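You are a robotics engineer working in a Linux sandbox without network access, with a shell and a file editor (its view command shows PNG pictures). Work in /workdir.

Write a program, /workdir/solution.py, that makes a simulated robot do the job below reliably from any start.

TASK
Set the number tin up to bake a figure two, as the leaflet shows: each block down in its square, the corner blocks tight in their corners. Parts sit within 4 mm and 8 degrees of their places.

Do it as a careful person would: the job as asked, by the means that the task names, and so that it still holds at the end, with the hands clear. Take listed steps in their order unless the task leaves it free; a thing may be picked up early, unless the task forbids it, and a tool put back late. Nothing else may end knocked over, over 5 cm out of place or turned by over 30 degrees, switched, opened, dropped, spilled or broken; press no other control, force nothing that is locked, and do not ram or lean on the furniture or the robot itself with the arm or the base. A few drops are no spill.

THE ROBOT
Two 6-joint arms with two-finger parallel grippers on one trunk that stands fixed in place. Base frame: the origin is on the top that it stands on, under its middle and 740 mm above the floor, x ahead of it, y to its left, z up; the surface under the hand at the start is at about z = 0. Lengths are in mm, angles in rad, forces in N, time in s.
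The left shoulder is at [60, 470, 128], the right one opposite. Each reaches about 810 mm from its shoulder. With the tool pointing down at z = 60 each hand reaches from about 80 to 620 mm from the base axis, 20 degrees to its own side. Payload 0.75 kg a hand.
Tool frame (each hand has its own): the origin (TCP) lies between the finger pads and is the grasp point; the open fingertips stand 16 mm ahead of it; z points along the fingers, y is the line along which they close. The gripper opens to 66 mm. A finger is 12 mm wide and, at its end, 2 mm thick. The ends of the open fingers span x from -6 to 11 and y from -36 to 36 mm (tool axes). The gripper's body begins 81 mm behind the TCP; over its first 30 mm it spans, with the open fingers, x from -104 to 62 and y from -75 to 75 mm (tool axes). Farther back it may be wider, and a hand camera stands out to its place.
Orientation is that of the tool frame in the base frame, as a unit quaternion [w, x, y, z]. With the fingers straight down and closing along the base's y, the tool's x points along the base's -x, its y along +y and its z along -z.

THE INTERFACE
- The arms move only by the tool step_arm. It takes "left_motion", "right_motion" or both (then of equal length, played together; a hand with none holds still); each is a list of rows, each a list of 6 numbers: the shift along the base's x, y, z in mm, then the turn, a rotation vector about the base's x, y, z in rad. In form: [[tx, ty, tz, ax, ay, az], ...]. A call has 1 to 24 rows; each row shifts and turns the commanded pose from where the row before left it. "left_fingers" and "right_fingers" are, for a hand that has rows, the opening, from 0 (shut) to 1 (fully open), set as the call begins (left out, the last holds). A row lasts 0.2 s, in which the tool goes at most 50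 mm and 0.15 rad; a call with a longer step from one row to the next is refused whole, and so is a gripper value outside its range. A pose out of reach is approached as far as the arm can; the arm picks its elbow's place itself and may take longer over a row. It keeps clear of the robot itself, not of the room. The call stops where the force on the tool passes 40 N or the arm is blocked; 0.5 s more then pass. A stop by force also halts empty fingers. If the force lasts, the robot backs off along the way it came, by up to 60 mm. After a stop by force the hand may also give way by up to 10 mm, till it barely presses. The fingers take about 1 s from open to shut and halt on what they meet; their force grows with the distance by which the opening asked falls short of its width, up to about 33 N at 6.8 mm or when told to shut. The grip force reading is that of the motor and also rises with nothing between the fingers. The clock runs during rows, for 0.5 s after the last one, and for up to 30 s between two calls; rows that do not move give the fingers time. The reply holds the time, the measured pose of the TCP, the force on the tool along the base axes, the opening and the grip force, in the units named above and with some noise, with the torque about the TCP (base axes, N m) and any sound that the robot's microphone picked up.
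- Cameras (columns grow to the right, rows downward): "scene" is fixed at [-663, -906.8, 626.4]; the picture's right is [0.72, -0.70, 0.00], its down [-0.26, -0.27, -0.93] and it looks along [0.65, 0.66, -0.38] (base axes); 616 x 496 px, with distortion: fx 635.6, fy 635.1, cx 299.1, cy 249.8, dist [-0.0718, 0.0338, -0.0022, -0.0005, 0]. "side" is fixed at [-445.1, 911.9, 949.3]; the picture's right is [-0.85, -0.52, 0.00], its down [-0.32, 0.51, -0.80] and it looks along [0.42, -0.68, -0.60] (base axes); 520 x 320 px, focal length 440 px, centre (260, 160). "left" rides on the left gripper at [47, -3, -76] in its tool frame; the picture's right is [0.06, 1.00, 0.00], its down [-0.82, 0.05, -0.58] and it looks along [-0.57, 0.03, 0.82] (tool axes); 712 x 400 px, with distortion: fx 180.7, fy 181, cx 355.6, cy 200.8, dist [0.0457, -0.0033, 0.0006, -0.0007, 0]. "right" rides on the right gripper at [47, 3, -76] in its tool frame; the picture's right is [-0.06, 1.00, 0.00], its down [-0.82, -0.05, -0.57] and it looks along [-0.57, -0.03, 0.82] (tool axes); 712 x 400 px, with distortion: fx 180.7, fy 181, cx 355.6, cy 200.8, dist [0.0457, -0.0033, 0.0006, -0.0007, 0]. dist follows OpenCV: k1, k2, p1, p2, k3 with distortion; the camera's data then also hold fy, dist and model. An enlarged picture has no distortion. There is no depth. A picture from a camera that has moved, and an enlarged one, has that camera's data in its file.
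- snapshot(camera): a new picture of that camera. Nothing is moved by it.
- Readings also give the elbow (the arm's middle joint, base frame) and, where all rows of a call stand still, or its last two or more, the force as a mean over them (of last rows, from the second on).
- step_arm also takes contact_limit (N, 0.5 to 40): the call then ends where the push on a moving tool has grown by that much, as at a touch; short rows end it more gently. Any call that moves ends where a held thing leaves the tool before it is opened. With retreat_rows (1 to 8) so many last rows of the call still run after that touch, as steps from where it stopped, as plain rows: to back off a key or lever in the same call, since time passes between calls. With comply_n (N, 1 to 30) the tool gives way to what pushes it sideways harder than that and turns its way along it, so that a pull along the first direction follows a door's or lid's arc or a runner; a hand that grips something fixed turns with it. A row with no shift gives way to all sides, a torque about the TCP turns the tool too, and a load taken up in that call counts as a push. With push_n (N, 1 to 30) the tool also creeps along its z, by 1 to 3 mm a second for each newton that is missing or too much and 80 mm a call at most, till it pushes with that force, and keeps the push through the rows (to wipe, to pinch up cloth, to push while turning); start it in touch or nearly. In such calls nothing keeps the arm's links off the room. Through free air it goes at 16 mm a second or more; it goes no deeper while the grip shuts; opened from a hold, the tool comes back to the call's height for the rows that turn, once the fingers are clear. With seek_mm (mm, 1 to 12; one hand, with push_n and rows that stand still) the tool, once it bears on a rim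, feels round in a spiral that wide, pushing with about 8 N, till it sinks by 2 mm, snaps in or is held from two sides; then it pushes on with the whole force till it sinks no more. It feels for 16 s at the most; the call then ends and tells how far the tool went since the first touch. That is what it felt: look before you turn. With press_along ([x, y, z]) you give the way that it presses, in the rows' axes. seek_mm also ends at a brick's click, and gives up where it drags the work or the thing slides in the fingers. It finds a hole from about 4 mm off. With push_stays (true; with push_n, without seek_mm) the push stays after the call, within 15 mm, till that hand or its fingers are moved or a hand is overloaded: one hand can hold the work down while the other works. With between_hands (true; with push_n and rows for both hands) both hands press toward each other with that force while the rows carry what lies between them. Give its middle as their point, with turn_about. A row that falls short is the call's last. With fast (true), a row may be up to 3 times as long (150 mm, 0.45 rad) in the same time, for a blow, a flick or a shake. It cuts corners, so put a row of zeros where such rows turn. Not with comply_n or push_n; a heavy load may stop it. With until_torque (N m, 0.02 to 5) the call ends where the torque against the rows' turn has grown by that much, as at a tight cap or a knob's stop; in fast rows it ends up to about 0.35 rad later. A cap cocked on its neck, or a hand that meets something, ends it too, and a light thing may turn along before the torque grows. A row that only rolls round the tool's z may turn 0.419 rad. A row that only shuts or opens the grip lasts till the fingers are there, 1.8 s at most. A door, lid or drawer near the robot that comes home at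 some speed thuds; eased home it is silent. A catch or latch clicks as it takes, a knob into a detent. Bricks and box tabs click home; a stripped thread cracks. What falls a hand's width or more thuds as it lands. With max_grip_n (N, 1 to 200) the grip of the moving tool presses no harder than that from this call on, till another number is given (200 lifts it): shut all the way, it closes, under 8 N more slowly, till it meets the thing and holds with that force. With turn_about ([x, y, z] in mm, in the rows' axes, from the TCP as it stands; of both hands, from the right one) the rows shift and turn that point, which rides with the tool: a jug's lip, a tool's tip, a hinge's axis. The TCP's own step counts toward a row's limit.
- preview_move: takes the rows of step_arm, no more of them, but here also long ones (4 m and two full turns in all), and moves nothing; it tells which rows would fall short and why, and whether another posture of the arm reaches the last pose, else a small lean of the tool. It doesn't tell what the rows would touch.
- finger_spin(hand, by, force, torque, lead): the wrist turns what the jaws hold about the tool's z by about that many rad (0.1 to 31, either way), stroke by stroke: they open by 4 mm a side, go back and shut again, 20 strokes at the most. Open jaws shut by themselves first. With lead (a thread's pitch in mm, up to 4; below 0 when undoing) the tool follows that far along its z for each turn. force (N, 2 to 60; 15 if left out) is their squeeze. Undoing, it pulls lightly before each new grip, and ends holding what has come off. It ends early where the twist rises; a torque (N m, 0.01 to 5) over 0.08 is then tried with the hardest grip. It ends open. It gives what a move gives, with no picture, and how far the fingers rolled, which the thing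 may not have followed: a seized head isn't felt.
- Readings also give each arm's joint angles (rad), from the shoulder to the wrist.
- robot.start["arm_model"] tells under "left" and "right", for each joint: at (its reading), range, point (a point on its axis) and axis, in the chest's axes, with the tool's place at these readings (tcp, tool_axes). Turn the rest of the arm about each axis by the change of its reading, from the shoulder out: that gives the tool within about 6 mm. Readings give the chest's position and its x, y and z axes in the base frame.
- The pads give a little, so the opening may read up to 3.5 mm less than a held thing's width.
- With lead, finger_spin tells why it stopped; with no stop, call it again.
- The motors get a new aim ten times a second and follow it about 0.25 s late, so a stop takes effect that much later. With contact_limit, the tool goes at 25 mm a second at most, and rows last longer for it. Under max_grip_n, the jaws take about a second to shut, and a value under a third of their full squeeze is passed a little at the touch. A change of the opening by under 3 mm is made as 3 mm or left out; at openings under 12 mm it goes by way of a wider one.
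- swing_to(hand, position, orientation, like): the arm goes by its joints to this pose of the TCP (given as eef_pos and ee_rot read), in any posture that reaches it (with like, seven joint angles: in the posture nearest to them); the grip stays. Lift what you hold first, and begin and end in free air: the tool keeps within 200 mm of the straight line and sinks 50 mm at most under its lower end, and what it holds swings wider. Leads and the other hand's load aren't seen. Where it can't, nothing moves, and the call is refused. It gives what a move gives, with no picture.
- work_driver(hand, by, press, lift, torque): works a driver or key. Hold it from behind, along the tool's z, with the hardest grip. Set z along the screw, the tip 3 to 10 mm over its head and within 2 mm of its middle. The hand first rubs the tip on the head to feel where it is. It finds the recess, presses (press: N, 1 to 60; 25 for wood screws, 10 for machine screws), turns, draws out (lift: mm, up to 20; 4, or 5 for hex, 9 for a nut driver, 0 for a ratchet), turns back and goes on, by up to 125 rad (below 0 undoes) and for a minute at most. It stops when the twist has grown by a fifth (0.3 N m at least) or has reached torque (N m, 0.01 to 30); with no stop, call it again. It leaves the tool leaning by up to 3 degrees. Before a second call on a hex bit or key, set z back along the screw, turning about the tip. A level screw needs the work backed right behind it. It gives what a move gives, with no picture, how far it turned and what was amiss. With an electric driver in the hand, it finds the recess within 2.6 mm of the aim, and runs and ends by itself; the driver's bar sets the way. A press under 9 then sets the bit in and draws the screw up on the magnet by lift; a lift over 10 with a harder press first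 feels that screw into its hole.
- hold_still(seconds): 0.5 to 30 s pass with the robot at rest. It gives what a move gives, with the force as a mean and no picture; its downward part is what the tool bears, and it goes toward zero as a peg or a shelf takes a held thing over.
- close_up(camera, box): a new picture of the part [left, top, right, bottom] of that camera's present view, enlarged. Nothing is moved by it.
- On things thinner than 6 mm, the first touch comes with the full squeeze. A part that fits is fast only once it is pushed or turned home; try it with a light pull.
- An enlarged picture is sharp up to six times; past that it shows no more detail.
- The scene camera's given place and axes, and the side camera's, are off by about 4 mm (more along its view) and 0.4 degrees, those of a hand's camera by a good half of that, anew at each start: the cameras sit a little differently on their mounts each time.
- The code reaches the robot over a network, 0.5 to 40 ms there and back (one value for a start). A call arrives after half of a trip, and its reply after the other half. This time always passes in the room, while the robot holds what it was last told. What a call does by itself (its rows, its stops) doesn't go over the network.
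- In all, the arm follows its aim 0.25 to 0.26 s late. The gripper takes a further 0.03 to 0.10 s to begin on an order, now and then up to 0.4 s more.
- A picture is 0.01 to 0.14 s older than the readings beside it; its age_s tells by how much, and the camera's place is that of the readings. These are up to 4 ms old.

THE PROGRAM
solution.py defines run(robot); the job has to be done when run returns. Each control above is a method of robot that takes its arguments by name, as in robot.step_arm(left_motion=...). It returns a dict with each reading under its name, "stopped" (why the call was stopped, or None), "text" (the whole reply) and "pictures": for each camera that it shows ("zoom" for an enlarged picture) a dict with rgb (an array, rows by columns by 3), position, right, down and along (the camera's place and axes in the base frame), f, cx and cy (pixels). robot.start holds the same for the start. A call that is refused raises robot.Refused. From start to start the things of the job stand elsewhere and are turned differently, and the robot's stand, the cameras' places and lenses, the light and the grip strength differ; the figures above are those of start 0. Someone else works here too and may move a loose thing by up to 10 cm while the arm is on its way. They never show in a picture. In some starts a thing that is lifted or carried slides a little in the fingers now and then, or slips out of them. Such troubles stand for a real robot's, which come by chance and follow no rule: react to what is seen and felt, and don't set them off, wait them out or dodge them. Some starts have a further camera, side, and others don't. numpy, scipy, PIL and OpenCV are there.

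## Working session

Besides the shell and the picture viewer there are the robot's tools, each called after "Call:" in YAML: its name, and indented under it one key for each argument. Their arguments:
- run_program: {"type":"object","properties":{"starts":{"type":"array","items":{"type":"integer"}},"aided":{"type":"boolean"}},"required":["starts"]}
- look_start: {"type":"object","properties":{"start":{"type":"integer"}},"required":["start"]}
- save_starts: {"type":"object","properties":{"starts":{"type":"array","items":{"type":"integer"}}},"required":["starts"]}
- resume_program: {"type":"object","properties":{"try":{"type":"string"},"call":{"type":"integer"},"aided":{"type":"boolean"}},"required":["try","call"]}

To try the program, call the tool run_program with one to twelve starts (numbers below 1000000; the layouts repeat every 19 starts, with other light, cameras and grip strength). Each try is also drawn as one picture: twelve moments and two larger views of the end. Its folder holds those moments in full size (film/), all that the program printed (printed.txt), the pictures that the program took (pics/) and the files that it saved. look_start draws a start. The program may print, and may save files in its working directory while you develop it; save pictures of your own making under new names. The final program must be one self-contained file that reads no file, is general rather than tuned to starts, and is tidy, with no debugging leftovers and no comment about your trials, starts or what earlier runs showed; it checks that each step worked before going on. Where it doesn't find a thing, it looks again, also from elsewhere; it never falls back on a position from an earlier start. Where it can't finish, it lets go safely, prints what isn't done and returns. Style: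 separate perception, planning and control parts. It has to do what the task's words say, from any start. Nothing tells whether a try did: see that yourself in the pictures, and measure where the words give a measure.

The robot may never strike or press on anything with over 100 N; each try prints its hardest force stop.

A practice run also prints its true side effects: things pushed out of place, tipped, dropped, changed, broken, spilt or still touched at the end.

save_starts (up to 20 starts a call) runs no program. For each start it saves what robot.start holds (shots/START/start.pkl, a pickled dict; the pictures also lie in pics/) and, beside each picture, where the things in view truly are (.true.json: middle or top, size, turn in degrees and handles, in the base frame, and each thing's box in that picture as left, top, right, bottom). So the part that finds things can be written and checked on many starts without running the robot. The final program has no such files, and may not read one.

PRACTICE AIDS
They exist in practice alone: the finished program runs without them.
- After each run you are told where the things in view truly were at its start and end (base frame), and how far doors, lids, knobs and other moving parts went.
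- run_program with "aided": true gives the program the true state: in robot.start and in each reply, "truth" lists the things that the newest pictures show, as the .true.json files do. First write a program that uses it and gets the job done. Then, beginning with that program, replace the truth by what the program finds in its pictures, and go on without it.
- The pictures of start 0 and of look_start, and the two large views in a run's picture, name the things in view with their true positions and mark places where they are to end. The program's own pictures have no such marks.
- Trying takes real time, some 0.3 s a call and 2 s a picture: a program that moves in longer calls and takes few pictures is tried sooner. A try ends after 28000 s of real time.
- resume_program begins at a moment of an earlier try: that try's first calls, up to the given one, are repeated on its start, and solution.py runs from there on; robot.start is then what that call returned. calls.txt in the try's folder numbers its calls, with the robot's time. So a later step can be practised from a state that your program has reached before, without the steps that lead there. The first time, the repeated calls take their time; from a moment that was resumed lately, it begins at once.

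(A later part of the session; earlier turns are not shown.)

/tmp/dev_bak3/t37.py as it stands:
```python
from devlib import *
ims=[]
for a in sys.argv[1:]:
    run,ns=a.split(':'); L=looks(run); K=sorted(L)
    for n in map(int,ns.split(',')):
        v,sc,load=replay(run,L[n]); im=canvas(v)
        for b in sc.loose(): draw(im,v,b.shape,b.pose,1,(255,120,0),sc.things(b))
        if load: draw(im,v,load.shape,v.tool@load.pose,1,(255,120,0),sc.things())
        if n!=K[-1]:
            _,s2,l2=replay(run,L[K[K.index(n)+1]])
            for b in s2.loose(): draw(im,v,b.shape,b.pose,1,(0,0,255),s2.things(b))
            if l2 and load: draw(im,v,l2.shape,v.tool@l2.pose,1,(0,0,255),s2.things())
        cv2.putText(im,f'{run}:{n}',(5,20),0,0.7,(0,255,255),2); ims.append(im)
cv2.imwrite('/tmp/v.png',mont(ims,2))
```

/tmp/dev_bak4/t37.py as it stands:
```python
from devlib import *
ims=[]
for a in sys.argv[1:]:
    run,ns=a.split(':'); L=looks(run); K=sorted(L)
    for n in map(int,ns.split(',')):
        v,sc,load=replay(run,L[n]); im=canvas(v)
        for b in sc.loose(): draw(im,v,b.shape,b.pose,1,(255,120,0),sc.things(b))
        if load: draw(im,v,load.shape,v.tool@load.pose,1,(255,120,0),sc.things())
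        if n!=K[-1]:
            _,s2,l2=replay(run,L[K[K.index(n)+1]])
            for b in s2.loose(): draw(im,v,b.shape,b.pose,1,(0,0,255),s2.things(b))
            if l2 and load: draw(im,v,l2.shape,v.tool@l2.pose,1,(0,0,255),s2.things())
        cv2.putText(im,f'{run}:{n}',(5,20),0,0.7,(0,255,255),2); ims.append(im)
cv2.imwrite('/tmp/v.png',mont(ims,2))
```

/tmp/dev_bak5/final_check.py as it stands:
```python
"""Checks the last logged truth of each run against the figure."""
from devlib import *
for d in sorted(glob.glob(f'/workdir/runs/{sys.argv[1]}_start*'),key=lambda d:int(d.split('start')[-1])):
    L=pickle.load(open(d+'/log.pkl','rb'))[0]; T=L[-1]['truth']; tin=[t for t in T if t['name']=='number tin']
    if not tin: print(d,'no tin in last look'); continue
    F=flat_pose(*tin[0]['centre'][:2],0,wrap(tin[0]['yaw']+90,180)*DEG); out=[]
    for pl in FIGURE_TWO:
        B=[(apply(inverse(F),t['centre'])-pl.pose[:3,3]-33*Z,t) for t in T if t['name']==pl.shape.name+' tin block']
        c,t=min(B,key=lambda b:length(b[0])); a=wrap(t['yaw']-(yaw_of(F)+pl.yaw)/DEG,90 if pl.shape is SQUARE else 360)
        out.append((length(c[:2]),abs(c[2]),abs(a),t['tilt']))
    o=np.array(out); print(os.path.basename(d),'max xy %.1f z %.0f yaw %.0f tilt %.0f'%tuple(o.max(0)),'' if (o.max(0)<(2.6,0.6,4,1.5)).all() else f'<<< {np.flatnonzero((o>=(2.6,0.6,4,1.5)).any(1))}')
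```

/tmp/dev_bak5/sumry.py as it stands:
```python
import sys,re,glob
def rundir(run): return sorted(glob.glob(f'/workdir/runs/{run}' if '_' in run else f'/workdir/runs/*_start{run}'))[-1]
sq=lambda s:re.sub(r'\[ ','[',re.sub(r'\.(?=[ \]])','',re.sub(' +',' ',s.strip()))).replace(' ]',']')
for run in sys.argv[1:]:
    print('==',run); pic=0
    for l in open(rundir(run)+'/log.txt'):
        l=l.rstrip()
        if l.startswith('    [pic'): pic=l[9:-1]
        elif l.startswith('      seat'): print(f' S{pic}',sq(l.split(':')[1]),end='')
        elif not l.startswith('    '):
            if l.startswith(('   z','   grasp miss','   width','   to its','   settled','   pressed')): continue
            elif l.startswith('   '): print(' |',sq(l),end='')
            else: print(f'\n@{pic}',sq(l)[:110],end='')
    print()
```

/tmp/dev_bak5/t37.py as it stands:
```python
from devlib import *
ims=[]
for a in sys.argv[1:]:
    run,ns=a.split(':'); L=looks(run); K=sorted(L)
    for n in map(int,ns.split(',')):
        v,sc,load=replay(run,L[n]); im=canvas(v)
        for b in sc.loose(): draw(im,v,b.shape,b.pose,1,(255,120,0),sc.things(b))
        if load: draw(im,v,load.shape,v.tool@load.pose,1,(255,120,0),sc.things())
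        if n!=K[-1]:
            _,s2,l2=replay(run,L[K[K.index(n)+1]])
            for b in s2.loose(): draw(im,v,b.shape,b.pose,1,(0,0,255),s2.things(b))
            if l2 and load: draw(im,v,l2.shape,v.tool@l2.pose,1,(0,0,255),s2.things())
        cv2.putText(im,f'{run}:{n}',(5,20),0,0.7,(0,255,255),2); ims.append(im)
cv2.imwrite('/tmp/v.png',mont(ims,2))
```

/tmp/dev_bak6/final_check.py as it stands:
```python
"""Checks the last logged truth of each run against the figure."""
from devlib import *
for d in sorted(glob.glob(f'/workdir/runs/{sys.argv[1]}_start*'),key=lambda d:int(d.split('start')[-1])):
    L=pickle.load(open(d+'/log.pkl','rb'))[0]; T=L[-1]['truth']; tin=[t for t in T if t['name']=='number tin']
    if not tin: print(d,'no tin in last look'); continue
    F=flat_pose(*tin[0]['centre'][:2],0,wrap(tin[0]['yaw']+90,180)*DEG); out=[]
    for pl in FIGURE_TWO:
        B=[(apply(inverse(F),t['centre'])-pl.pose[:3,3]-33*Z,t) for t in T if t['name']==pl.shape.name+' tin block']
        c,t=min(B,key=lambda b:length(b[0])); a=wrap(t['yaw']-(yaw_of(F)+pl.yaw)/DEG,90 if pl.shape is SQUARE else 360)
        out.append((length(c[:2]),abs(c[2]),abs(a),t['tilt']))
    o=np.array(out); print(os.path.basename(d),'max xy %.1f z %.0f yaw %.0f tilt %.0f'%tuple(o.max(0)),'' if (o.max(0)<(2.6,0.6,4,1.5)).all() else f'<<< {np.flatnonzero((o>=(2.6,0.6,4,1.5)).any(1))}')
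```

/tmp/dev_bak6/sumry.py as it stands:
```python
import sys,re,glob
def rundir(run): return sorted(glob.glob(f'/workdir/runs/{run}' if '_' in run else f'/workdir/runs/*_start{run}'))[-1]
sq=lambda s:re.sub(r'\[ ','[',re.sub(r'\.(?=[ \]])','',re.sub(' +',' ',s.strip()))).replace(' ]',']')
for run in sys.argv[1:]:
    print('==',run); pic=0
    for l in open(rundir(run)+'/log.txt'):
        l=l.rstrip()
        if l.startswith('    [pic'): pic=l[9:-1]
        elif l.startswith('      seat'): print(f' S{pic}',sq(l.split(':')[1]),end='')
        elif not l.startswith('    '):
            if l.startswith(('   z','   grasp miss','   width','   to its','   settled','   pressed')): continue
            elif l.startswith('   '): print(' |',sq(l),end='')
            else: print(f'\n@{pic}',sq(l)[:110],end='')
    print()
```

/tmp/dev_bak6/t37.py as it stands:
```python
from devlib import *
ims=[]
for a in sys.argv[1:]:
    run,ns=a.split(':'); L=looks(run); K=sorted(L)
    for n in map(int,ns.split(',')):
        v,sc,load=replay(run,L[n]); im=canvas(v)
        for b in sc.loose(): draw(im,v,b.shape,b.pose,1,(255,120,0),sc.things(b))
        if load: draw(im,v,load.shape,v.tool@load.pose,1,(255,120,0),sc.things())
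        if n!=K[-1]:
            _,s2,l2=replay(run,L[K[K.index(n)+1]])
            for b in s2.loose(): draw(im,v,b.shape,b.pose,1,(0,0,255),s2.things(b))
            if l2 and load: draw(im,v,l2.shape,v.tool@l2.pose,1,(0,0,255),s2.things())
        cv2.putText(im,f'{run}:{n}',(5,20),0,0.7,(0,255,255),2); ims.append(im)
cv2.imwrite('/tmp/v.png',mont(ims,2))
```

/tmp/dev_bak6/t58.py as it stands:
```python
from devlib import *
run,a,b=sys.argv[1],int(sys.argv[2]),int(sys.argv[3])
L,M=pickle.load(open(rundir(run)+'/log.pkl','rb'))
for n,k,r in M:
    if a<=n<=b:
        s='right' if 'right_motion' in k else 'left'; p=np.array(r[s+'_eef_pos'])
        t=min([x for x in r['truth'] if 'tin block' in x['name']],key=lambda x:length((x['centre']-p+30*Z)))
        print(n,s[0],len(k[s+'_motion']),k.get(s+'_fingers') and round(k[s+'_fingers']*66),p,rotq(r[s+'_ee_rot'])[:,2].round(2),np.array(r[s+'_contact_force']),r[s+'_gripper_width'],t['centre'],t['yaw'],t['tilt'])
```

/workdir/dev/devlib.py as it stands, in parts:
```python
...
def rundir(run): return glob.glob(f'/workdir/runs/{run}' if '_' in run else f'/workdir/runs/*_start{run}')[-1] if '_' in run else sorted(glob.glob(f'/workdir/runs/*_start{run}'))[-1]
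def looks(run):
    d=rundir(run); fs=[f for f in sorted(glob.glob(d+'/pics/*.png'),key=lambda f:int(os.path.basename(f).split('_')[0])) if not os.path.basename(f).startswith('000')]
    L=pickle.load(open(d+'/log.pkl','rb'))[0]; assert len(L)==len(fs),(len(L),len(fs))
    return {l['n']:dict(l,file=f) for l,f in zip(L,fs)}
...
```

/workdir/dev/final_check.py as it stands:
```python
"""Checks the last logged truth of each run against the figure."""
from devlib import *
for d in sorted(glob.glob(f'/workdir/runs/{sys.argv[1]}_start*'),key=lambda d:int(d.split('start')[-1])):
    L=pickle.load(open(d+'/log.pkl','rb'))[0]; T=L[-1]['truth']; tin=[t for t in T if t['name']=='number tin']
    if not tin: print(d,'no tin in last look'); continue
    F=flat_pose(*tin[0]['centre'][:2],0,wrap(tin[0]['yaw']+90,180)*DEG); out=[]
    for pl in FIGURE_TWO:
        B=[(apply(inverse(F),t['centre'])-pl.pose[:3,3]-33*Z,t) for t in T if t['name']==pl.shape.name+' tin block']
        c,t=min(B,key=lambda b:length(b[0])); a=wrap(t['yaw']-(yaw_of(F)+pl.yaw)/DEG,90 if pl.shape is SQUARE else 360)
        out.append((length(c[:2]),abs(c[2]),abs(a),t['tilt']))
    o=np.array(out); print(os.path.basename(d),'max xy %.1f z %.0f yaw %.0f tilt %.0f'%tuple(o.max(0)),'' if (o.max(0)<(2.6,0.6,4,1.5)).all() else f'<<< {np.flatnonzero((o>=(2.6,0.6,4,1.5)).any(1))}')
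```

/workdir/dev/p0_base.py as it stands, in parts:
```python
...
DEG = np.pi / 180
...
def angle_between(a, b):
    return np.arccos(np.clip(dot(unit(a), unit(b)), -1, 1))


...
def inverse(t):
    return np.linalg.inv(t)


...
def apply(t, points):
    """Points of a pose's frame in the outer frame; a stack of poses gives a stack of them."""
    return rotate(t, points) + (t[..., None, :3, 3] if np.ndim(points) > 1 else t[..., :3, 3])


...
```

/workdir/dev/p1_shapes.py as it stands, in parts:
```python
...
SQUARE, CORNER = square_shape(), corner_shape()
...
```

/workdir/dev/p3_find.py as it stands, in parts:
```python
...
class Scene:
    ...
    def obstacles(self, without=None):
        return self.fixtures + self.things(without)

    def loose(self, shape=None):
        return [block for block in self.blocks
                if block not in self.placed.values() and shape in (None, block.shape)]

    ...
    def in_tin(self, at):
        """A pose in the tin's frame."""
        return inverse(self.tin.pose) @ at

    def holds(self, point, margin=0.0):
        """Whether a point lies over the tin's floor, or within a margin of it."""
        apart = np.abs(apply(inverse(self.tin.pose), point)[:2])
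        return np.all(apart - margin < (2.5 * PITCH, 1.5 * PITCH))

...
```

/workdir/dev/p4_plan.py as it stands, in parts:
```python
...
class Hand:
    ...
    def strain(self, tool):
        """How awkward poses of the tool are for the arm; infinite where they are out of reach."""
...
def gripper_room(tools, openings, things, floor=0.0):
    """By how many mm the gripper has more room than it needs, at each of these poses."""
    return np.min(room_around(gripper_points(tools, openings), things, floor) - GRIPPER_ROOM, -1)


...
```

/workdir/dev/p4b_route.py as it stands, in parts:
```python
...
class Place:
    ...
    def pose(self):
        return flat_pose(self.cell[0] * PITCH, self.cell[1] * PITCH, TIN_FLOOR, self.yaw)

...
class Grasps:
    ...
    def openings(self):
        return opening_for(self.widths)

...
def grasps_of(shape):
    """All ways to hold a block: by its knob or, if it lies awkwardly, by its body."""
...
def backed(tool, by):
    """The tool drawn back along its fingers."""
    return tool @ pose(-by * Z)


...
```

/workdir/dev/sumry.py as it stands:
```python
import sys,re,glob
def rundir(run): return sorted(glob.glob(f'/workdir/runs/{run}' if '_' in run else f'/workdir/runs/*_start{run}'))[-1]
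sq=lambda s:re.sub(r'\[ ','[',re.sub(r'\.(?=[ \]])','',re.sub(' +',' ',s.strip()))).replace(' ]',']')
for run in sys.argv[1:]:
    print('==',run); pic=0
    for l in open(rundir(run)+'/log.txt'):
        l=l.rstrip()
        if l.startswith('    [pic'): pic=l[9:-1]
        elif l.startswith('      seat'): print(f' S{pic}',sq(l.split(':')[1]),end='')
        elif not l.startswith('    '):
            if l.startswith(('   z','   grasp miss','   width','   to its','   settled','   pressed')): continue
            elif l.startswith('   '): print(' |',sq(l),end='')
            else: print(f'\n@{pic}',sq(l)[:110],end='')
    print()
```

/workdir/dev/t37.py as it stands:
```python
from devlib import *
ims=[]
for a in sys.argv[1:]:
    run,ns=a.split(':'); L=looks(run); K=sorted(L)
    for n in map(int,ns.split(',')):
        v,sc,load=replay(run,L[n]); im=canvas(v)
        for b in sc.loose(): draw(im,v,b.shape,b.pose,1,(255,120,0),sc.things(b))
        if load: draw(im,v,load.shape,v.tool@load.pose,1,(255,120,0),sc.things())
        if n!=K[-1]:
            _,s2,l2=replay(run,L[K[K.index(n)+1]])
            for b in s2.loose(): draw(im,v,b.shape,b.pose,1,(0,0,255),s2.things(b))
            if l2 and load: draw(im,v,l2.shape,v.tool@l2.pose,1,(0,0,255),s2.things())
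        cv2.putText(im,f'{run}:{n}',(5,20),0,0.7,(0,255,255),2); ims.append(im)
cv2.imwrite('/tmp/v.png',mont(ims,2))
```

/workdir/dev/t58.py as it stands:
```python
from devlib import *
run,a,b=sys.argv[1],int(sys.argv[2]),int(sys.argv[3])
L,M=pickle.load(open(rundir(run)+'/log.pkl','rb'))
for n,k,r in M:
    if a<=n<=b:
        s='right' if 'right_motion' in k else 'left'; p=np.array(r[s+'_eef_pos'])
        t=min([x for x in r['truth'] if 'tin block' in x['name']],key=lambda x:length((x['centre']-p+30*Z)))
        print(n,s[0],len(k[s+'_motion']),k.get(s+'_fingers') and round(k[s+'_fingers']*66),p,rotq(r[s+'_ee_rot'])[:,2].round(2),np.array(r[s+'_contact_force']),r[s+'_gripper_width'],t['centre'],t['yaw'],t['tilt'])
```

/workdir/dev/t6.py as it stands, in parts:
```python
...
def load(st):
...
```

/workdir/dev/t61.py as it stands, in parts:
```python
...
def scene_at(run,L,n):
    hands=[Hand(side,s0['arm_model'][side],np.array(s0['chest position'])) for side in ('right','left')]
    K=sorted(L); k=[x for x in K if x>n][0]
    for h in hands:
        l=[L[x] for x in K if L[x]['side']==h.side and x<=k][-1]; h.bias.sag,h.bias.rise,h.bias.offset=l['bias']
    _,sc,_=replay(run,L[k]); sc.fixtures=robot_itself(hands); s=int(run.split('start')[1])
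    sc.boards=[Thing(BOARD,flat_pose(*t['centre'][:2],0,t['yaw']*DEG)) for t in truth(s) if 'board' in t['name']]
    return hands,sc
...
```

```bash
cd /workdir/dev; python sumry.py 024_start4009 | cut -c1-260 | head -70; python final_check.py 024
```

```text
== 024_start4009

@16 leaflet (230, 50, 0) (array([464., 3., 9]), 4, 81, np.float64(0.91))
@16 board hits 89 support 0.95 at [289 271 1]
@16 board hits 79 support 0.87 at [335 -219 -4]
@16 upper left square: left cost 0.4 width 15.0 tilt 0 from [269 242 37] leaning 1 S43 [-0.8 0.1 -0.1] [-0.2 -0.2 0.1] S45 [-0.8 0 0] [-0.3 -0.2 -0]
@45 upper middle square: left cost 0.3 width 15.0 tilt 0 from [369 372 36] leaning 1 S75 [-0 -0.9 0.4] [-0.1 0 -0.2] S77 [0 -0.6 -0] [-0.1 0.2 -0.5]
@77 lower right square: left cost 0.5 width 15.0 tilt 0 from [287 345 35] leaning 1 S102 [0.6 0.6 -0] [-0.1 0.2 0.1] S104 [0.5 1.1 0.5] [0.4 0.4 0.2]
@104 lower middle square: left cost 0.6 width 15.0 tilt 10 from [177 227 32] leaning 15
@109 Trying again: the square is no longer where it was.
@112 lower middle square: left cost 0.3 width 15.0 tilt 0 from [119 183 27] leaning 1 S140 [-0.1 -0.8 0] [-0 0 0.1] S142 [0 -0.4 0.2] [0.1 0.1 0.1]
@142 top left corner: right cost 12.1 width 15.0 tilt 10 from [387 -295 36] leaning 1 | to (array([291., 10., 5]), 0)
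@165 top left corner: left cost 9.6 width 15.0 tilt 10 from [277 -16 32] leaning 7 S202 [0.3 -0.6 0.2] [-0.1 -0 -0.1] S204 [0.3 -0.3 0.1] [-0 0.1 0.1]
@204 top right corner: right cost 4.8 width 15.0 tilt 15 from [332 -200 31] leaning 1 S231 [-1.5 -0.4 0] [0 -0 -0.3] S233 [-1.5 -0.8 -0.1] [-0.1 -0.1 -0.2]
@233 middle left corner: right cost 11.9 width 15.0 tilt 10 from [24 -244 32] leaning 1 | to (array([183., 62., 6]), 0)
@255 middle left corner: left cost 4.7 width 15.0 tilt 0 from [178 73 33] leaning 8
@267 Trying again: a move was stopped: stopped in row 1 (left hand): the held thing left the tool; the commanded po S273 [-0.7 0.4 -0.1] [0 -0.2 0.2] S273 [0.1 -0.4 -0.1] [0.1 0.1 -0.3] S273 [0.5 -0.2 -0.1] [0 0.1 -0.3] S273 [0.5 -0.3 -0] [-0 -0.1 0.1] S273 [-
@333 Trying again: no square block is to be found. S336 [-0.9 0.3 -0.1] [0 -0.1 0] S336 [0 -0.5 -0.1] [0.1 0.1 -0.5] S336 [0.5 -0.1 -0.1] [0 0.1 -0.4] S336 [0.5 -0.4 -0] [0 -0.1 0.1] S336 [-1.3 -0.8 -0.1] [-0.1 -0.2 -0.2] S336 [0.8 0.9 0.8] [1.3 -0.8 0.1]
@336 middle left corner: left cost 29.2 width 45.4 tilt 90 from [278 70 41] leaning 80
@343 Trying again: a move was stopped: stopped in row 8 (left hand): the held thing left the tool; the commanded po S347 [-0.8 0.3 -0.1] [0 -0.1 0] S347 [0.2 -0.5 -0.1] [0.1 -0 -0.6] S347 [0.5 -0.1 -0.1] [0 0.1 -0.4] S347 [0.5 -0.4 -0] [0 -0.1 0.1] S347 [-1.3 
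@347 middle left corner: right cost inf width 15.0 tilt 60 from [286 67 24] leaning 90
@349 middle left corner: right cost inf width 15.0 tilt 60 from [286 66 24] leaning 90 | nudge [295 17 36] [-12 46 -0]
@360 middle left corner: right cost inf width 15.0 tilt 60 from [275 93 22] leaning 91 | nudge [275 43 33] [-0 48 0]
@370 middle left corner: left cost 28.0 width 45.4 tilt 90 from [272 124 21] leaning 91
@374 Trying again: the hand has no room at the corner.
@374 middle left corner: left cost 28.7 width 45.4 tilt 90 from [280 125 22] leaning 90
@378 Trying again: the hand has no room at the corner.
@378 middle left corner: left cost 0.0 width 15.0 tilt 0 from [231 72 39] leaning 4 ASIDE
@401 middle left corner: right cost inf width 15.0 tilt 60 from [273 131 22] leaning 90 | nudge [284 190 33] [-12 -46 0]
@405 Trying again: the corner is no longer where it was. S408 [-0.2 -0.4 -0] [-0 0.2 -0.1] S408 [0.5 -0 -0.1] [0.1 0.2 0.1] S408 [-1.4 -0.1 1.4] [-0.5 -0.8 0] S412 [0.1 -2.6 0.7] [-0.7 -0.1 0.1] S468 [-0 -0.5 0] [-0.1 0 -0.1] S468 [0.6 -0.6 0.7] [-0.8 0.2 0] S
@472 upper left square: left cost 0.0 width 15.0 tilt 0 from [330 65 30] leaning 0 ASIDEASIDE
@497 upper left square: reseat by left cost 1.4 S517 [1 -2.5 1.1] [-4 -0.2 0.2] S526 [1 -2.1 1.1] [-3.7 -0.3 -0.1] S539 [-0.7 0.6 -0.2] [-0 -0 -0] S541 [-0.7 0.6 -0.2] [-0 -0 -0.1]
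@541 upper middle square: left cost 1.0 width 15.0 tilt 0 from [151 225 26] leaning 1 S568 [-0.5 1.1 0.7] [2.2 -0.2 -0.2] S576 [0.7 -0.7 -0.2] [-0 -0 -0.2] S578 [0.6 -0.6 -0.2] [-0.1 -0 -0.2]
@578 lower middle square: left cost 0.4 width 15.0 tilt 0 from [248 250 42] leaning 1 S604 [-0.1 -0.5 -0.1] [0 0 0.2] S606 [-0.1 -0.3 -0.2] [-0 -0 0.3]
@606 middle left corner: right cost inf width 15.0 tilt 60 from [271 129 21] leaning 90
@608 middle left corner: right cost inf width 15.0 tilt 60 from [272 126 22] leaning 90 | nudge [272 66 33] [0 48 0]
@618 middle left corner: right cost inf width 15.0 tilt 60 from [271 156 22] leaning 90 | nudge [271 106 34] [-0 48 0]
@628 middle left corner: left cost 18.6 width 15.0 tilt 60 from [363 -81 29] leaning 90
@631 Trying again: the hand has no room at the corner.
@652 middle left corner: left cost 5.8 width 15.0 tilt 15 from [398 191 35] leaning 24
@655 Trying again: the corner is no longer where it was. S658 [0.5 -0.4 -0.1] [-0 0.1 -0.2] S658 [-1.3 -0.2 0.1] [0.1 0 0] S658 [-0.6 -1.3 1.1] [-0.6 0.6 -0.2] S658 [-1.2 -0.3 0.9] [-0.8 0.2 -0.2] S658 [0.1 -0.5 -0.1] [-0 0.2 -0] S658 [0.2 -0.3 -0.1] [-0 -0 -0
@658 middle left corner: right cost inf width 15.0 tilt 60 from [266 182 20] leaning 90
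@660 middle left corner: right cost inf width 15.0 tilt 60 from [268 183 22] leaning 90 | nudge [268 123 33] [0 48 0]
@670 middle left corner: right cost 26.7 width 45.4 tilt 90 from [357 -88 16] leaning 91 | to (array([143., -250., 4]), 90)
@685 Trying again: a move was stopped: stopped in row 6 (right hand): the held thing left the tool; the commanded p
@689 middle left corner: left cost 27.3 width 15.0 tilt 75 from [387 -72 18] leaning 94
@693 Trying again: the corner is no longer where it was. S696 [0.5 -0.4 -0.1] [-0 0.1 -0.2] S696 [-1.3 -0.2 0.1] [0.1 0 -0] S696 [0.5 -1.3 1.6] [-0.6 -1.6 -0.6] S696 [-0.9 0.5 -0] [-0 0 -0.1] S696 [0.1 -0.5 -0.1] [-0 0.2 -0] S696 [0.3 -0.4 -0.1] [-0.1 -0.1 -0.
@699 middle left corner: right cost inf width 15.0 tilt 60 from [261 208 20] leaning 90
@701 middle left corner: right cost inf width 15.0 tilt 60 from [270 209 21] leaning 90
@701 Trying again: no hand can take or push the corner. S703 [0.5 -0.5 -0.1] [-0 0.1 -0.2] S703 [-1.3 -0.1 0] [0 -0 -0.1] S703 [0.1 -0.8 0.1] [-0.1 0.1 -0.2] S703 [-1 0.6 -0.1] [0 0 -0.3] S703 [0 -0.2 -0] [0.1 0.1 0.7] S703 [0.3 -0.5 -0.1] [-0 -0.1 -0.2]
@703 middle left corner: right cost inf width 15.0 tilt 60 from [263 208 23] leaning 90
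@703 Trying again: no hand can take or push the corner. S705 [0.5 -0.5 -0.1] [-0.1 0.1 -0] S705 [-1.3 -0.1 -0] [0 -0.1 0.2] S705 [0.2 -0.8 0] [-0 -0.1 -0] S705 [-1 0.4 -0.1] [-0 -0 -0.1] S705 [0 -0.4 -0] [0 0.2 0.1] S705 [0.2 -0.7 -0.1] [-0.2 -0.1 0.1]
@705 middle left corner: right cost inf width 15.0 tilt 60 from [259 207 19] leaning 90 | nudge [259 257 31] [-0 -48 0]
@715 middle left corner: left cost 28.5 width 45.4 tilt 90 from [259 169 19] leaning 90
@718 Trying again: the corner is no longer where it was. S721 [0.5 -0.6 -0.1] [-0 0.2 0.3] S721 [-2.4 0.5 1] [0.9 0.8 0.1] S721 [0.4 -0.8 -0.1] [0.1 -0.1 -0.1] S721 [-1 0.3 -0.1] [0 -0 -0.1] S721 [-0.1 -0.5 -0.1] [-0 0.1 0.1] S721 [0 -0.7 -0.2] [-0 0 -0.1]
@721 middle left corner: right cost inf width 15.0 tilt 60 from [265 171 21] leaning 90
@723 middle left corner: right cost inf width 15.0 tilt 60 from [267 170 22] leaning 90 | nudge [267 110 33] [0 48 0]
@733 middle left corner: left cost 27.5 width 45.4 tilt 90 from [266 201 21] leaning 90 | to (array([339., 304., 29]), 90)
@764 middle left corner: left cost 16.6 width 15.0 tilt 45 from [172 -211 16] leaning 91
@768 Trying again: the corner is no longer where it was.
@773 middle left corner: left cost 16.4 width 15.0 tilt 45 from [331 330 -2] leaning 90
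@777 Trying again: the corner is no longer where it was. S820 [0.5 -0.4 -0.1] [-0 0.1 -0] S820 [-1.4 -0.3 0.1] [0 -0 0] S820 [-1.2 -3.6 1.1] [-0.8 1.2 0.1] S820 [0.2 -0.3 -0.1] [-0 -0 -1.2] S820 [-0.1 -0.4 -0.1] [0 0.1 -0.1] S820 [0.1 -0.7 -0.1] [-0 -0.2 0.2] 
@822 middle left corner: right cost inf width 15.0 tilt 60 from [275 188 28] leaning 61
@824 top left corner: reseat by left cost 6.4 S843 [0 0 0] [0.1 -0.1 -0.2] S845 [0.1 0.1 -0.1] [0.1 -0.1 -0.2]
@845 middle left corner: right cost inf width 15.0 tilt 60 from [270 189 30] leaning 60 | nudge [270 129 32] [-0 48 0]
@855 middle left corner: right cost inf width 15.0 tilt 60 from [268 197 25] leaning 91
@857 middle left corner: right cost inf width 15.0 tilt 60 from [266 196 24] leaning 90 | nudge [266 146 37] [-0 48 0]
@867 middle left corner: right cost inf width 15.0 tilt 60 from [266 216 24] leaning 90
@869 middle left corner: right cost inf width 15.0 tilt 60 from [265 215 24] leaning 90 | nudge [265 165 37] [-0 48 0]
@879 middle left corner: right cost inf width 15.0 tilt 60 from [263 234 24] leaning 85 | nudge [263 288 35] [-0 -48 0]
024_start4009 max xy 94.8 z 7 yaw 178 tilt 89 <<< [0 1 2 3 4 5 6 7]
024_start4010 max xy 1.7 z 0 yaw 1 tilt 0 
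024_start4011 max xy 1.7 z 0 yaw 1 tilt 0 
024_start4012 max xy 1.4 z 0 yaw 1 tilt 0 
024_start4014 max xy 1.6 z 0 yaw 1 tilt 0 
024_start4015 max xy 1.6 z 0 yaw 1 tilt 0 
024_start4018 max xy 2.4 z 0 yaw 1 tilt 0 
024_start4021 max xy 1.4 z 0 yaw 1 tilt 0 
024_start4023 max xy 1.9 z 0 yaw 1 tilt 0 
024_start4025 max xy 1.7 z 0 yaw 1 tilt 0 
024_start4026 max xy 1.9 z 0 yaw 2 tilt 0 
024_start4027 max xy 2.1 z 0 yaw 1 tilt 0 
```

```bash
cd /workdir/dev; python sumry.py 024_start4011 | cut -c1-260 | head -40; cat > t63.py <<'E'
from devlib import *
run=sys.argv[1]; L,M=pickle.load(open(rundir(run)+'/log.pkl','rb')); last=None
for n,k,r in M:
    t=[x for x in r['truth'] if x['name']==sys.argv[2]]
    if t:
        t=t[0]; now=np.r_[t['centre'],t['yaw']]
        if last is None or np.abs(now-last).max()>2:
            s='right' if 'right_motion' in k else 'left'; print(n,s,len(k[s+'_motion']),r[s+'_eef_pos'],r[s+'_contact_force'],r[s+'_gripper_width'],now,t['tilt']); last=now
E
python t63.py 024_start4009 'number tin'
```

```text
== 024_start4011

@16 leaflet (230, 50, 0) (array([459., 75., 3]), 1, 83, np.float64(0.85))
@16 board hits 69 support 0.89 at [283 321 -4]
@16 board hits 98 support 0.94 at [277 -172 -1]
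@16 upper left square: left cost 0.4 width 15.0 tilt 0 from [339 415 32] leaning 1 S45 [0.1 -0.4 -0] [0 0.2 -0.2] S47 [0.1 -0.4 -0.1] [-0 0.3 -0.2]
@47 upper middle square: left cost 0.3 width 15.0 tilt 0 from [314 225 30] leaning 1 S74 [-0.4 0.1 -0] [-0.2 -0.1 0.1] S76 [-0.4 0.1 -0.2] [-0.3 -0.1 0.1]
@76 lower right square: left cost 0.3 width 15.0 tilt 0 from [196 241 29] leaning 1 S104 [-0.1 -0.5 -0.1] [-0 -0 0.1] S106 [0 -0.1 0] [0.2 -0.1 0.2]
@106 lower middle square: left cost 1.9 width 15.0 tilt 15 from [220 390 31] leaning 4 S134 [-0.2 -0.6 -0.1] [-0.1 -0 -0.3] S136 [-0.2 -0.8 -0.3] [-0.1 -0 -1]
@136 top left corner: right cost 12.3 width 15.0 tilt 0 from [222 -245 36] leaning 2 | to (array([258., 25., 5]), 0)
@162 top left corner: left cost 5.5 width 15.0 tilt 0 from [258 21 33] leaning 8 S194 [-1.5 -0.3 0] [0.1 -0.1 -0.9] S196 [-1.6 -0.4 0] [0 -0 -0.9]
@196 top right corner: right cost 4.3 width 15.0 tilt 15 from [345 -270 35] leaning 2 S227 [0.4 0.6 0] [0 0 0.3] S229 [0.7 0.5 -0.1] [-0 -0.1 -0.2]
@229 middle left corner: right cost 11.5 width 15.0 tilt 10 from [283 -129 35] leaning 1 | to (array([266., 34., 5]), 0)
@253 middle left corner: left cost 3.8 width 15.0 tilt 0 from [256 25 31] leaning 0 S282 [0.7 0.4 0] [0.1 -0.1 0] S284 [0.6 0.4 0] [0 0 0.1]
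@284 middle right corner: right cost 4.5 width 15.0 tilt 15 from [380 -76 39] leaning 21
@289 Trying again: the corner is no longer where it was. S293 [0.3 0.1 -0.1] [0 0 0.3] S293 [0.2 -0.6 -0] [-0 -0.1 -0.3] S293 [0.2 -0.4 0] [0.1 -0.2 -0.4] S293 [-1.5 -0.4 -0] [0.1 -0.2 -0.8] S293 [0.5 0.5 -0.1] [-0.1 -0.2 0.1] S293 [0.3 0.1 -0] [-0.1 0 0.2] S3
@354 Trying again: no square block is to be found. S356 [0.3 0.1 -0.1] [0 0 0.4] S356 [0.1 -0.6 -0] [-0 0.1 0] S356 [0.1 -0.2 -0] [0.3 -0.1 -0.4] S356 [-1.9 -0.4 0.1] [-0 -0 -1] S356 [0.1 0.8 0] [0 0 0.1] S356 [0.5 0.7 -0.1] [0.1 -0 -0] S356 [-0.5 0.4 -0.1] [-
@356 middle right corner: right cost inf width 15.0 tilt 60 from [403 -131 13] leaning 91
@359 middle right corner: right cost 24.9 width 45.4 tilt 90 from [406 -106 14] leaning 90 | to (array([215., -203., 4]), 90)
@379 middle right corner: right cost 14.8 width 15.0 tilt 45 from [240 -213 23] leaning 90 | to (array([228., -207., 4]), 0)
@402 middle right corner: right cost 3.7 width 15.0 tilt 0 from [240 -210 33] leaning 3 S428 [-0.5 -0.4 -0.1] [-0 -0 -0.2] S430 [-0.3 -0.5 -0] [0 -0.1 -0.2] S433 [0.3 0.2 -0.1] [0 0 0.5] S433 [0.2 -0.5 -0.1] [-0 -0 -0.3] S433 [0.2 -0.4 0] [0.1 -0.1 -0.4] S433 
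@496 Trying again: no square block is to be found. S499 [0.3 0.1 -0.1] [0 0 0.4] S499 [0.2 -0.7 -0.1] [-0 -0 -0.2] S499 [0.2 -0.2 0.1] [0.1 -0.1 -0.2] S499 [-1.9 -0.3 0.1] [-0 -0 -0.9] S499 [-1.2 1.7 1.3] [0.7 1.1 0.1] S499 [0.5 0.7 -0.1] [0.1 -0 0] S499 [-0.5
1 left 15 [289.3, 469.8, 290.2] [3.7, -0.2, 2.0] 66.0 [273.  36.  25. -88.] 0
365 left 11 [272.0, 84.0, 35.8] [3.6, -10.6, -2.1] 0.0 [269.  69.  25. -90.] 0
613 left 11 [267.7, 104.4, 34.7] [2.9, -12.5, -1.9] 0.0 [265.  96.  25. -90.] 0
623 left 10 [263.5, 139.5, 38.0] [2.5, -12.1, -2.2] 0.0 [262. 124.  25. -92.] 0
665 left 11 [261.9, 158.8, 37.2] [2.3, -10.0, -1.7] 0.0 [257. 151.  25. -94.] 0
710 left 11 [259.4, 213.6, 31.4] [-2.6, 10.1, 2.0] 0.0 [263. 113.  25. -91.] 0
728 left 11 [264.3, 150.1, 36.3] [2.9, -10.2, -2.4] 0.0 [259. 142.  25. -92.] 0
742 left 8 [277.7, 203.6, 143.6] [-0.1, -1.1, -2.0] 0.0 [261. 154.  29. -91.] 3
850 left 11 [260.9, 168.0, 45.9] [1.0, -15.5, 3.9] 0.0 [257. 163.  29. -94.] 3
862 left 11 [263.9, 184.7, 46.4] [2.5, -12.0, 0.4] 0.0 [257. 175.  30. -94.] 3
874 left 11 [261.2, 203.3, 48.1] [2.8, -13.2, 0.7] 0.0 [256. 193.  30. -94.] 4
884 left 11 [267.8, 253.1, 43.7] [-3.9, 10.1, 1.5] 0.0 [ 243.  159.   30. -104.] 3
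```

```bash
cd /workdir/dev; python t58.py 024_start4009 250 272 | cut -c1-170; sed -n '/pic 255\]/,/pic 277\]/p' ../runs/024_start4009/log.txt | cut -c1-150 | head -90; python t37.py 024_start4009:255,260,264,273,336,347
```

```text
251 r 6 None [176.5  73.4  74.7] [-0.02  0.16 -0.99] [0.9 2.4 4.1] 13.5 [182.0, 69.0, 40.0] -91.0 0
252 r 3 None [176.5  72.6  75.1] [-0.02  0.15 -0.99] [-0.7 -5.1 -2. ] 13.5 [182.0, 68.0, 40.0] -91.0 0
253 r 3 38 [176.5  72.5  74.6] [-0.02  0.15 -0.99] [-1.3 -2.2 -0.7] 38.3 [180.0, 72.0, 41.0] -92.0 8
254 r 5 None [175.2  64.1 118. ] [-0.02  0.15 -0.99] [ 0.2  2.5 -3.1] 38.3 [180.0, 72.0, 41.0] -92.0 8
256 l 3 38 [291.4 469.5 292.4] [ 0.03  0.04 -1.  ] [ 0.2 -0.2  0. ] 38.6 [323.0, 90.0, 37.0] -178.0 0
257 r 24 None [ 288.3 -468.4  295.1] [-0.03 -0.02 -1.  ] [4.3 0.  2.3] 38.3 [360.0, -81.0, 4.0] 12.0 92
258 l 24 None [305.5 242.6 214.2] [ 0.11  0.01 -0.99] [-0.8  1.6  1.3] 38.6 [323.0, 90.0, 37.0] -178.0 0
259 l 20 None [164.2  91.3 138.4] [ 0.12 -0.07 -0.99] [ 0.   3.8 -0.7] 38.6 [180.0, 72.0, 41.0] -92.0 8
261 l 5 None [169.5  93.   97.5] [ 0.11 -0.05 -0.99] [-0.1 -0.6  1.6] 38.6 [180.0, 72.0, 41.0] -92.0 8
263 l 5 None [172.9  91.3  73.2] [ 0.11 -0.06 -0.99] [ 0.5 -1.   1.7] 38.6 [180.0, 72.0, 41.0] -92.0 8
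265 l 3 0.0 [173.4  91.7  72.6] [ 0.12 -0.06 -0.99] [-0.2  1.2  4.2] 13.5 [180.0, 73.0, 41.0] -92.0 8
266 l 8 None [173.   93.6 166.6] [ 0.12 -0.06 -0.99] [ 0.3 -0.7 -3.8] 13.5 [179.0, 75.0, 135.0] -92.0 8
268 l 24 None [227.5  93.9 166.7] [ 0.08 -0.01 -1.  ] [-2.4  4.5 -2.3] 13.5 [225.0, 104.0, 132.0] 39.0 5
269 l 24 None [285.2 103.7 167.2] [ 0.03  0.04 -1.  ] [-3.3  4.  -0.4] 10.9 [273.0, 68.0, 71.0] 173.0 44
270 l 4 None [285.1 103.6 167.2] [ 0.03  0.04 -1.  ] [ 0.4  0.1 -0.5] 0.0 [323.0, 90.0, 37.0] -178.0 0
271 l 24 None [284.5  62.5 215.3] [ 0.   -0.13 -0.99] [-2.4  3.7 -1.6] 0.0 [265.0, 52.0, 34.0] -171.0 78
272 l 3 None [284.7  61.3 216.3] [-0.   -0.13 -0.99] [-4.2  5.  -3.3] 0.0 [265.0, 52.0, 34.0] -171.0 78
    [pic 255]
      corner at [180.  73.  31.] worth 0.86 moved [ 0.  -3.4  4.1] [-6.2 -5.3 -1.5]
middle left corner: left cost 4.7 width 15.0 tilt 0 from [178.  73.  33.] leaning 8 
    [pic 260]
      tin near hits 18 support 0.10 doubt 1.00
      tin hits 222 support 0.99 moved [ 6.9 13.7 -0.5] [-0.4  0.3  3.8]
      corner at [183.  80.  33.] worth 0.93 moved [ 0.2  1.3 -1. ] [ 0.4 -0.2 -0.1]
    [pic 262]
      tin hits 182 support 0.96 moved [-0.1 -0.5  0.2] [-0.1  0.  -0.2]
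      corner at [183.  82.  32.] worth 0.95 moved [-0.1 -0.1 -0.1] [-0. -0. -0.]
    [pic 264]
      tin hits 131 support 0.94 moved [-0.8 -0.5 -0.4] [ 0.   0.  -0.2]
      corner at [183.  81.  32.] worth 0.94 moved [-0.1 -0.   0.1] [-0.   0.3 -0. ]
   grasp miss [0.4 0.  1. ]
   width 13.5
    [pic 267]
      held worth 0.83 moved [-0.3 -1.   2.3] [-0.5  1.2 -0. ]
   to its place
Trying again: a move was stopped: stopped in row 1 (left hand): the held thing left the tool; the commanded pose is now the measured one.
    [pic 273]
      tin hits 358 support 0.98 moved [-3.8  0.4  0.4] [-0.2 -0.3  0.6]
        worths [0.87 0.8  0.79 0.82 0.75]
      seat upper left square: [-0.7  0.4 -0.1] [ 0.  -0.2  0.2]
        worths [0.96 0.75 0.95 0.95 0.96]
      seat upper middle square: [ 0.1 -0.4 -0.1] [ 0.1  0.1 -0.3]
        worths [0.94 0.92 0.91 0.91]
      seat lower right square: [ 0.5 -0.2 -0.1] [ 0.   0.1 -0.3]
        worths [0.3  0.3  0.31 0.32]
        worths [0.92 0.93 0.93 0.93 0.95]
      seat top left corner: [ 0.5 -0.3 -0. ] [-0.  -0.1  0.1]
        worths [0.92 0.93 0.93 0.94 0.74]
      seat top right corner: [-1.3 -0.6 -0. ] [-0.1 -0.1 -0.2]
      square at [229.  39.  30.] worth 0.30 moved [ 0.2  1.  -0.7] [ 1.4 -0.6 -0.1]
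      unseen square [229.  39.  30.] tilt 0 shown 1.00 again False
      new corner [278.  69.  41.] tilt 79
    [pic 275]
    [pic 277]
```

View /tmp/v.png

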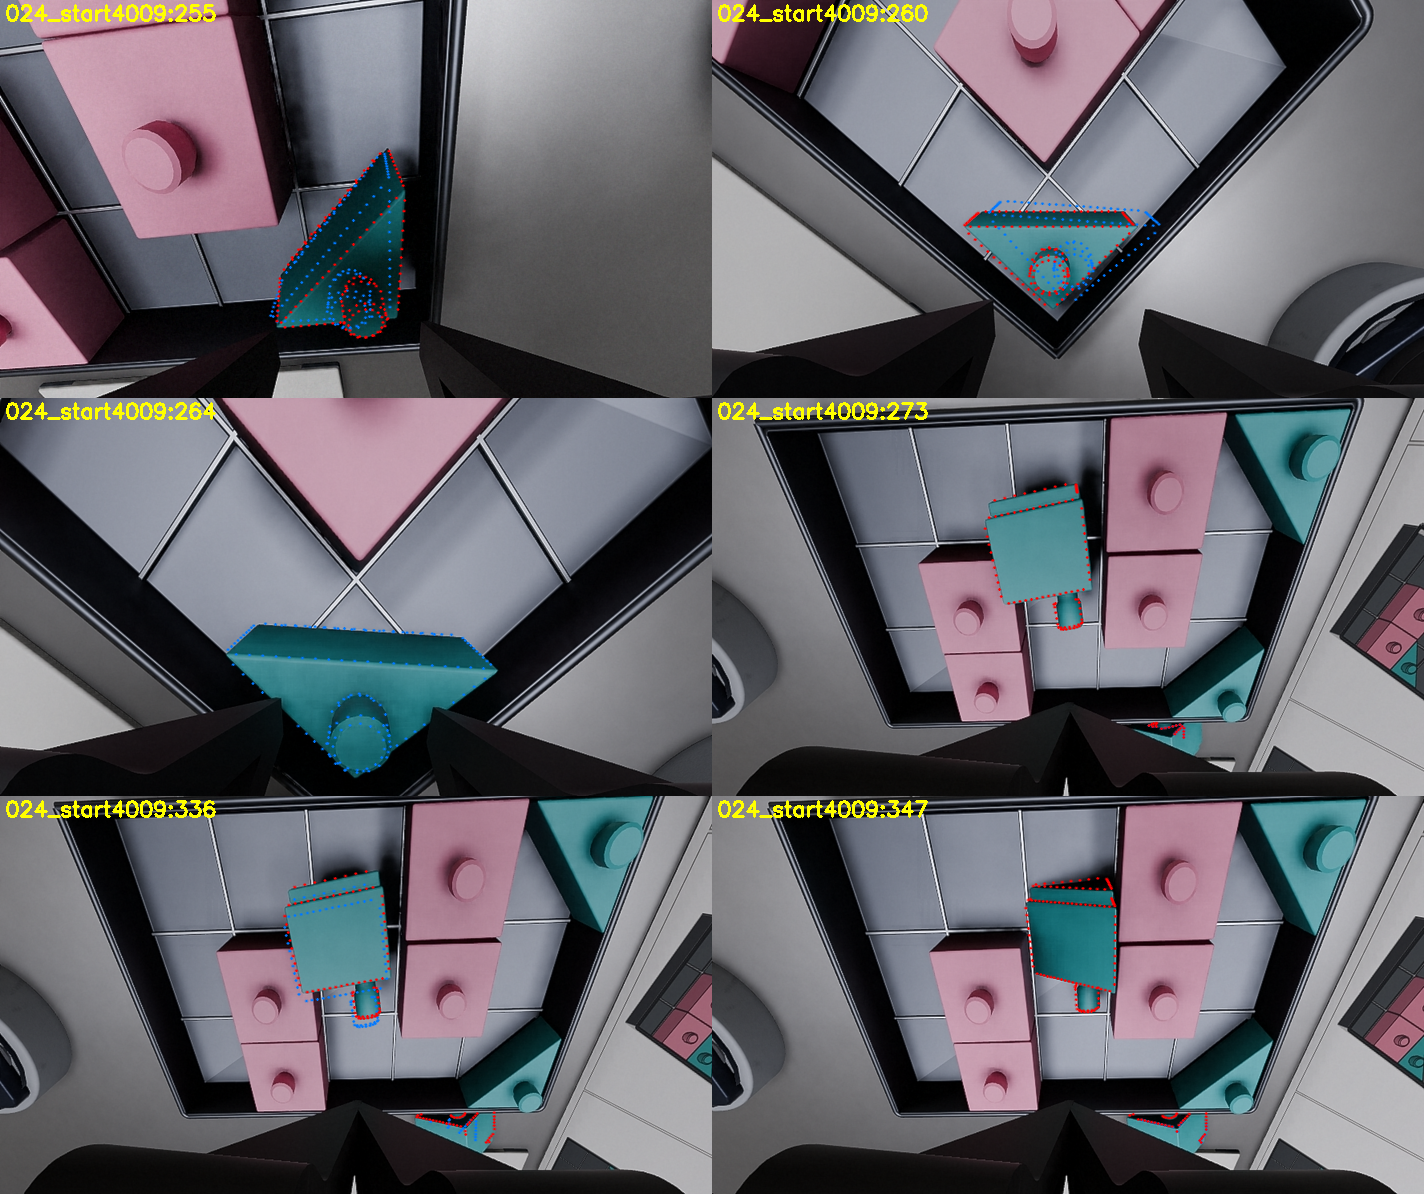

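```bash
cd /workdir/dev; cat > t64.py <<'E'
from t61 import *
run='024_start4009'; L=looks(run)
hands,sc=scene_at(run,L,349)
b=[b for b in sc.loose(CORNER) if sc.holds(b.middle)][0]
print(sc.in_tin(b.pose).round(2), b.lowest)
G=grasps_of(CORNER); print(len(G.costs),(G.widths>20).sum())
tools=b.pose@G.tools; lean=angle_between(tools[:,:3,2],-Z)/DEG
things=sc.obstacles(b)
for i in np.flatnonzero(lean<55):
    r=[gripper_room(backed(tools[i],k),G.openings[i],things,min(b.lowest,8)) for k in (0,30,70)]
    if min(r)>-7: print(i,G.widths[i],round(lean[i]),round(G.costs[i],1),np.round(r,1),[np.round(h.strain(tools[i]),1) for h in hands],apply(inverse(sc.tin.pose),tools[i][:3,3]).round())
E
python t64.py
```

```text
[[ 0.   -1.    0.06 -2.49]
 [-0.   -0.06 -1.   47.52]
 [ 1.    0.   -0.   32.54]
 [ 0.    0.    0.    1.  ]] 7.00342549309968
358 66
306 45.4 15 2.0 [-4.2  6.6 16. ] [np.float64(inf), np.float64(0.0)] [17. 26. 52.]
307 45.4 0 2.0 [-2.7 14.3 16. ] [np.float64(inf), np.float64(0.0)] [14. 26. 52.]
308 45.4 15 2.0 [-0.8 14.9 16. ] [np.float64(0.2), np.float64(0.0)] [11. 26. 50.]
309 45.4 30 2.0 [-0.5 13.9 16. ] [np.float64(0.1), np.float64(0.2)] [ 8. 25. 49.]
319 45.4 45 2.0 [-4.8  4.5 12.6] [np.float64(0.3), np.float64(0.4)] [10. 25. 50.]
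320 45.4 30 2.0 [-0.1 14.8 16. ] [np.float64(0.1), np.float64(0.2)] [13. 26. 52.]
321 45.4 15 2.0 [-1.9 14.8 16. ] [np.float64(0.4), np.float64(0.0)] [17. 26. 52.]
322 45.4 0 2.0 [-3.9 13.9 16. ] [np.float64(inf), np.float64(0.0)] [20. 26. 52.]
323 45.4 15 2.0 [-5.3  5.5 16. ] [np.float64(inf), np.float64(0.0)] [23. 26. 50.]
337 45.4 0 3.2 [-1.7  8.  16. ] [np.float64(2.0), np.float64(0.0)] [-11.  24.  27.]
357 45.4 15 2.8 [-6.8  0.  14.4] [np.float64(0.0), np.float64(0.1)] [-9. 24. 27.]
```

```bash
cd /workdir/dev; sed -n '/pic 287\]/,/pic 297\]/p' ../runs/024_start4011/log.txt | cut -c1-150 | head -50; sed -n '/pic 433\]/,/pic 436\]/p' ../runs/024_start4011/log.txt | cut -c1-150 | head -40; python t37.py 024_start4011:284,289,293,356,433,499
```

```text
    [pic 433]
      tin near hits 177 support 0.51 doubt 1.00
      tin hits 371 support 1.00 moved [ -1.  -12.6   2.3] [-0.4 -0.2  1.6]
        worths [0.71 0.67 0.66 0.76 0.69]
      seat upper left square: [ 0.3  0.2 -0.1] [0.  0.  0.5]
        worths [0.88 0.9  0.89 0.89 0.9 ]
      seat lower right square: [ 0.2 -0.5 -0.1] [-0.  -0.  -0.3]
        worths [0.84 0.82 0.82 0.82]
      seat lower middle square: [ 0.2 -0.4  0. ] [ 0.1 -0.1 -0.4]
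        worths [0.93 0.93 0.92]
      seat top left corner: [-1.6 -0.3 -0. ] [ 0.1 -0.1 -0.8]
        worths [0.87 0.87 0.87 0.52]
      seat top right corner: [ 0.4  0.7 -0.1] [-0.1 -0.2  0.1]
        worths [0.77 0.76 0.79 0.79 0.76]
      seat middle left corner: [ 0.3  0.1 -0. ] [-0.1  0.   0.2]
        worths [0.32 0.33 0.34 0.32 0.32]
        worths [0.86 0.87 0.85 0.85 0.86]
      seat middle right corner: [-0.2 -0.2  0. ] [ 0.  -0.  -0.1]
      square at [310.  56.  30.] worth 0.34 moved [ 0.4 -0.2 -0.4] [-0.1 -0.4 -0.2]
      unseen square [310.  56.  30.] tilt 0 shown 0.82 again False
    [pic 436]
```

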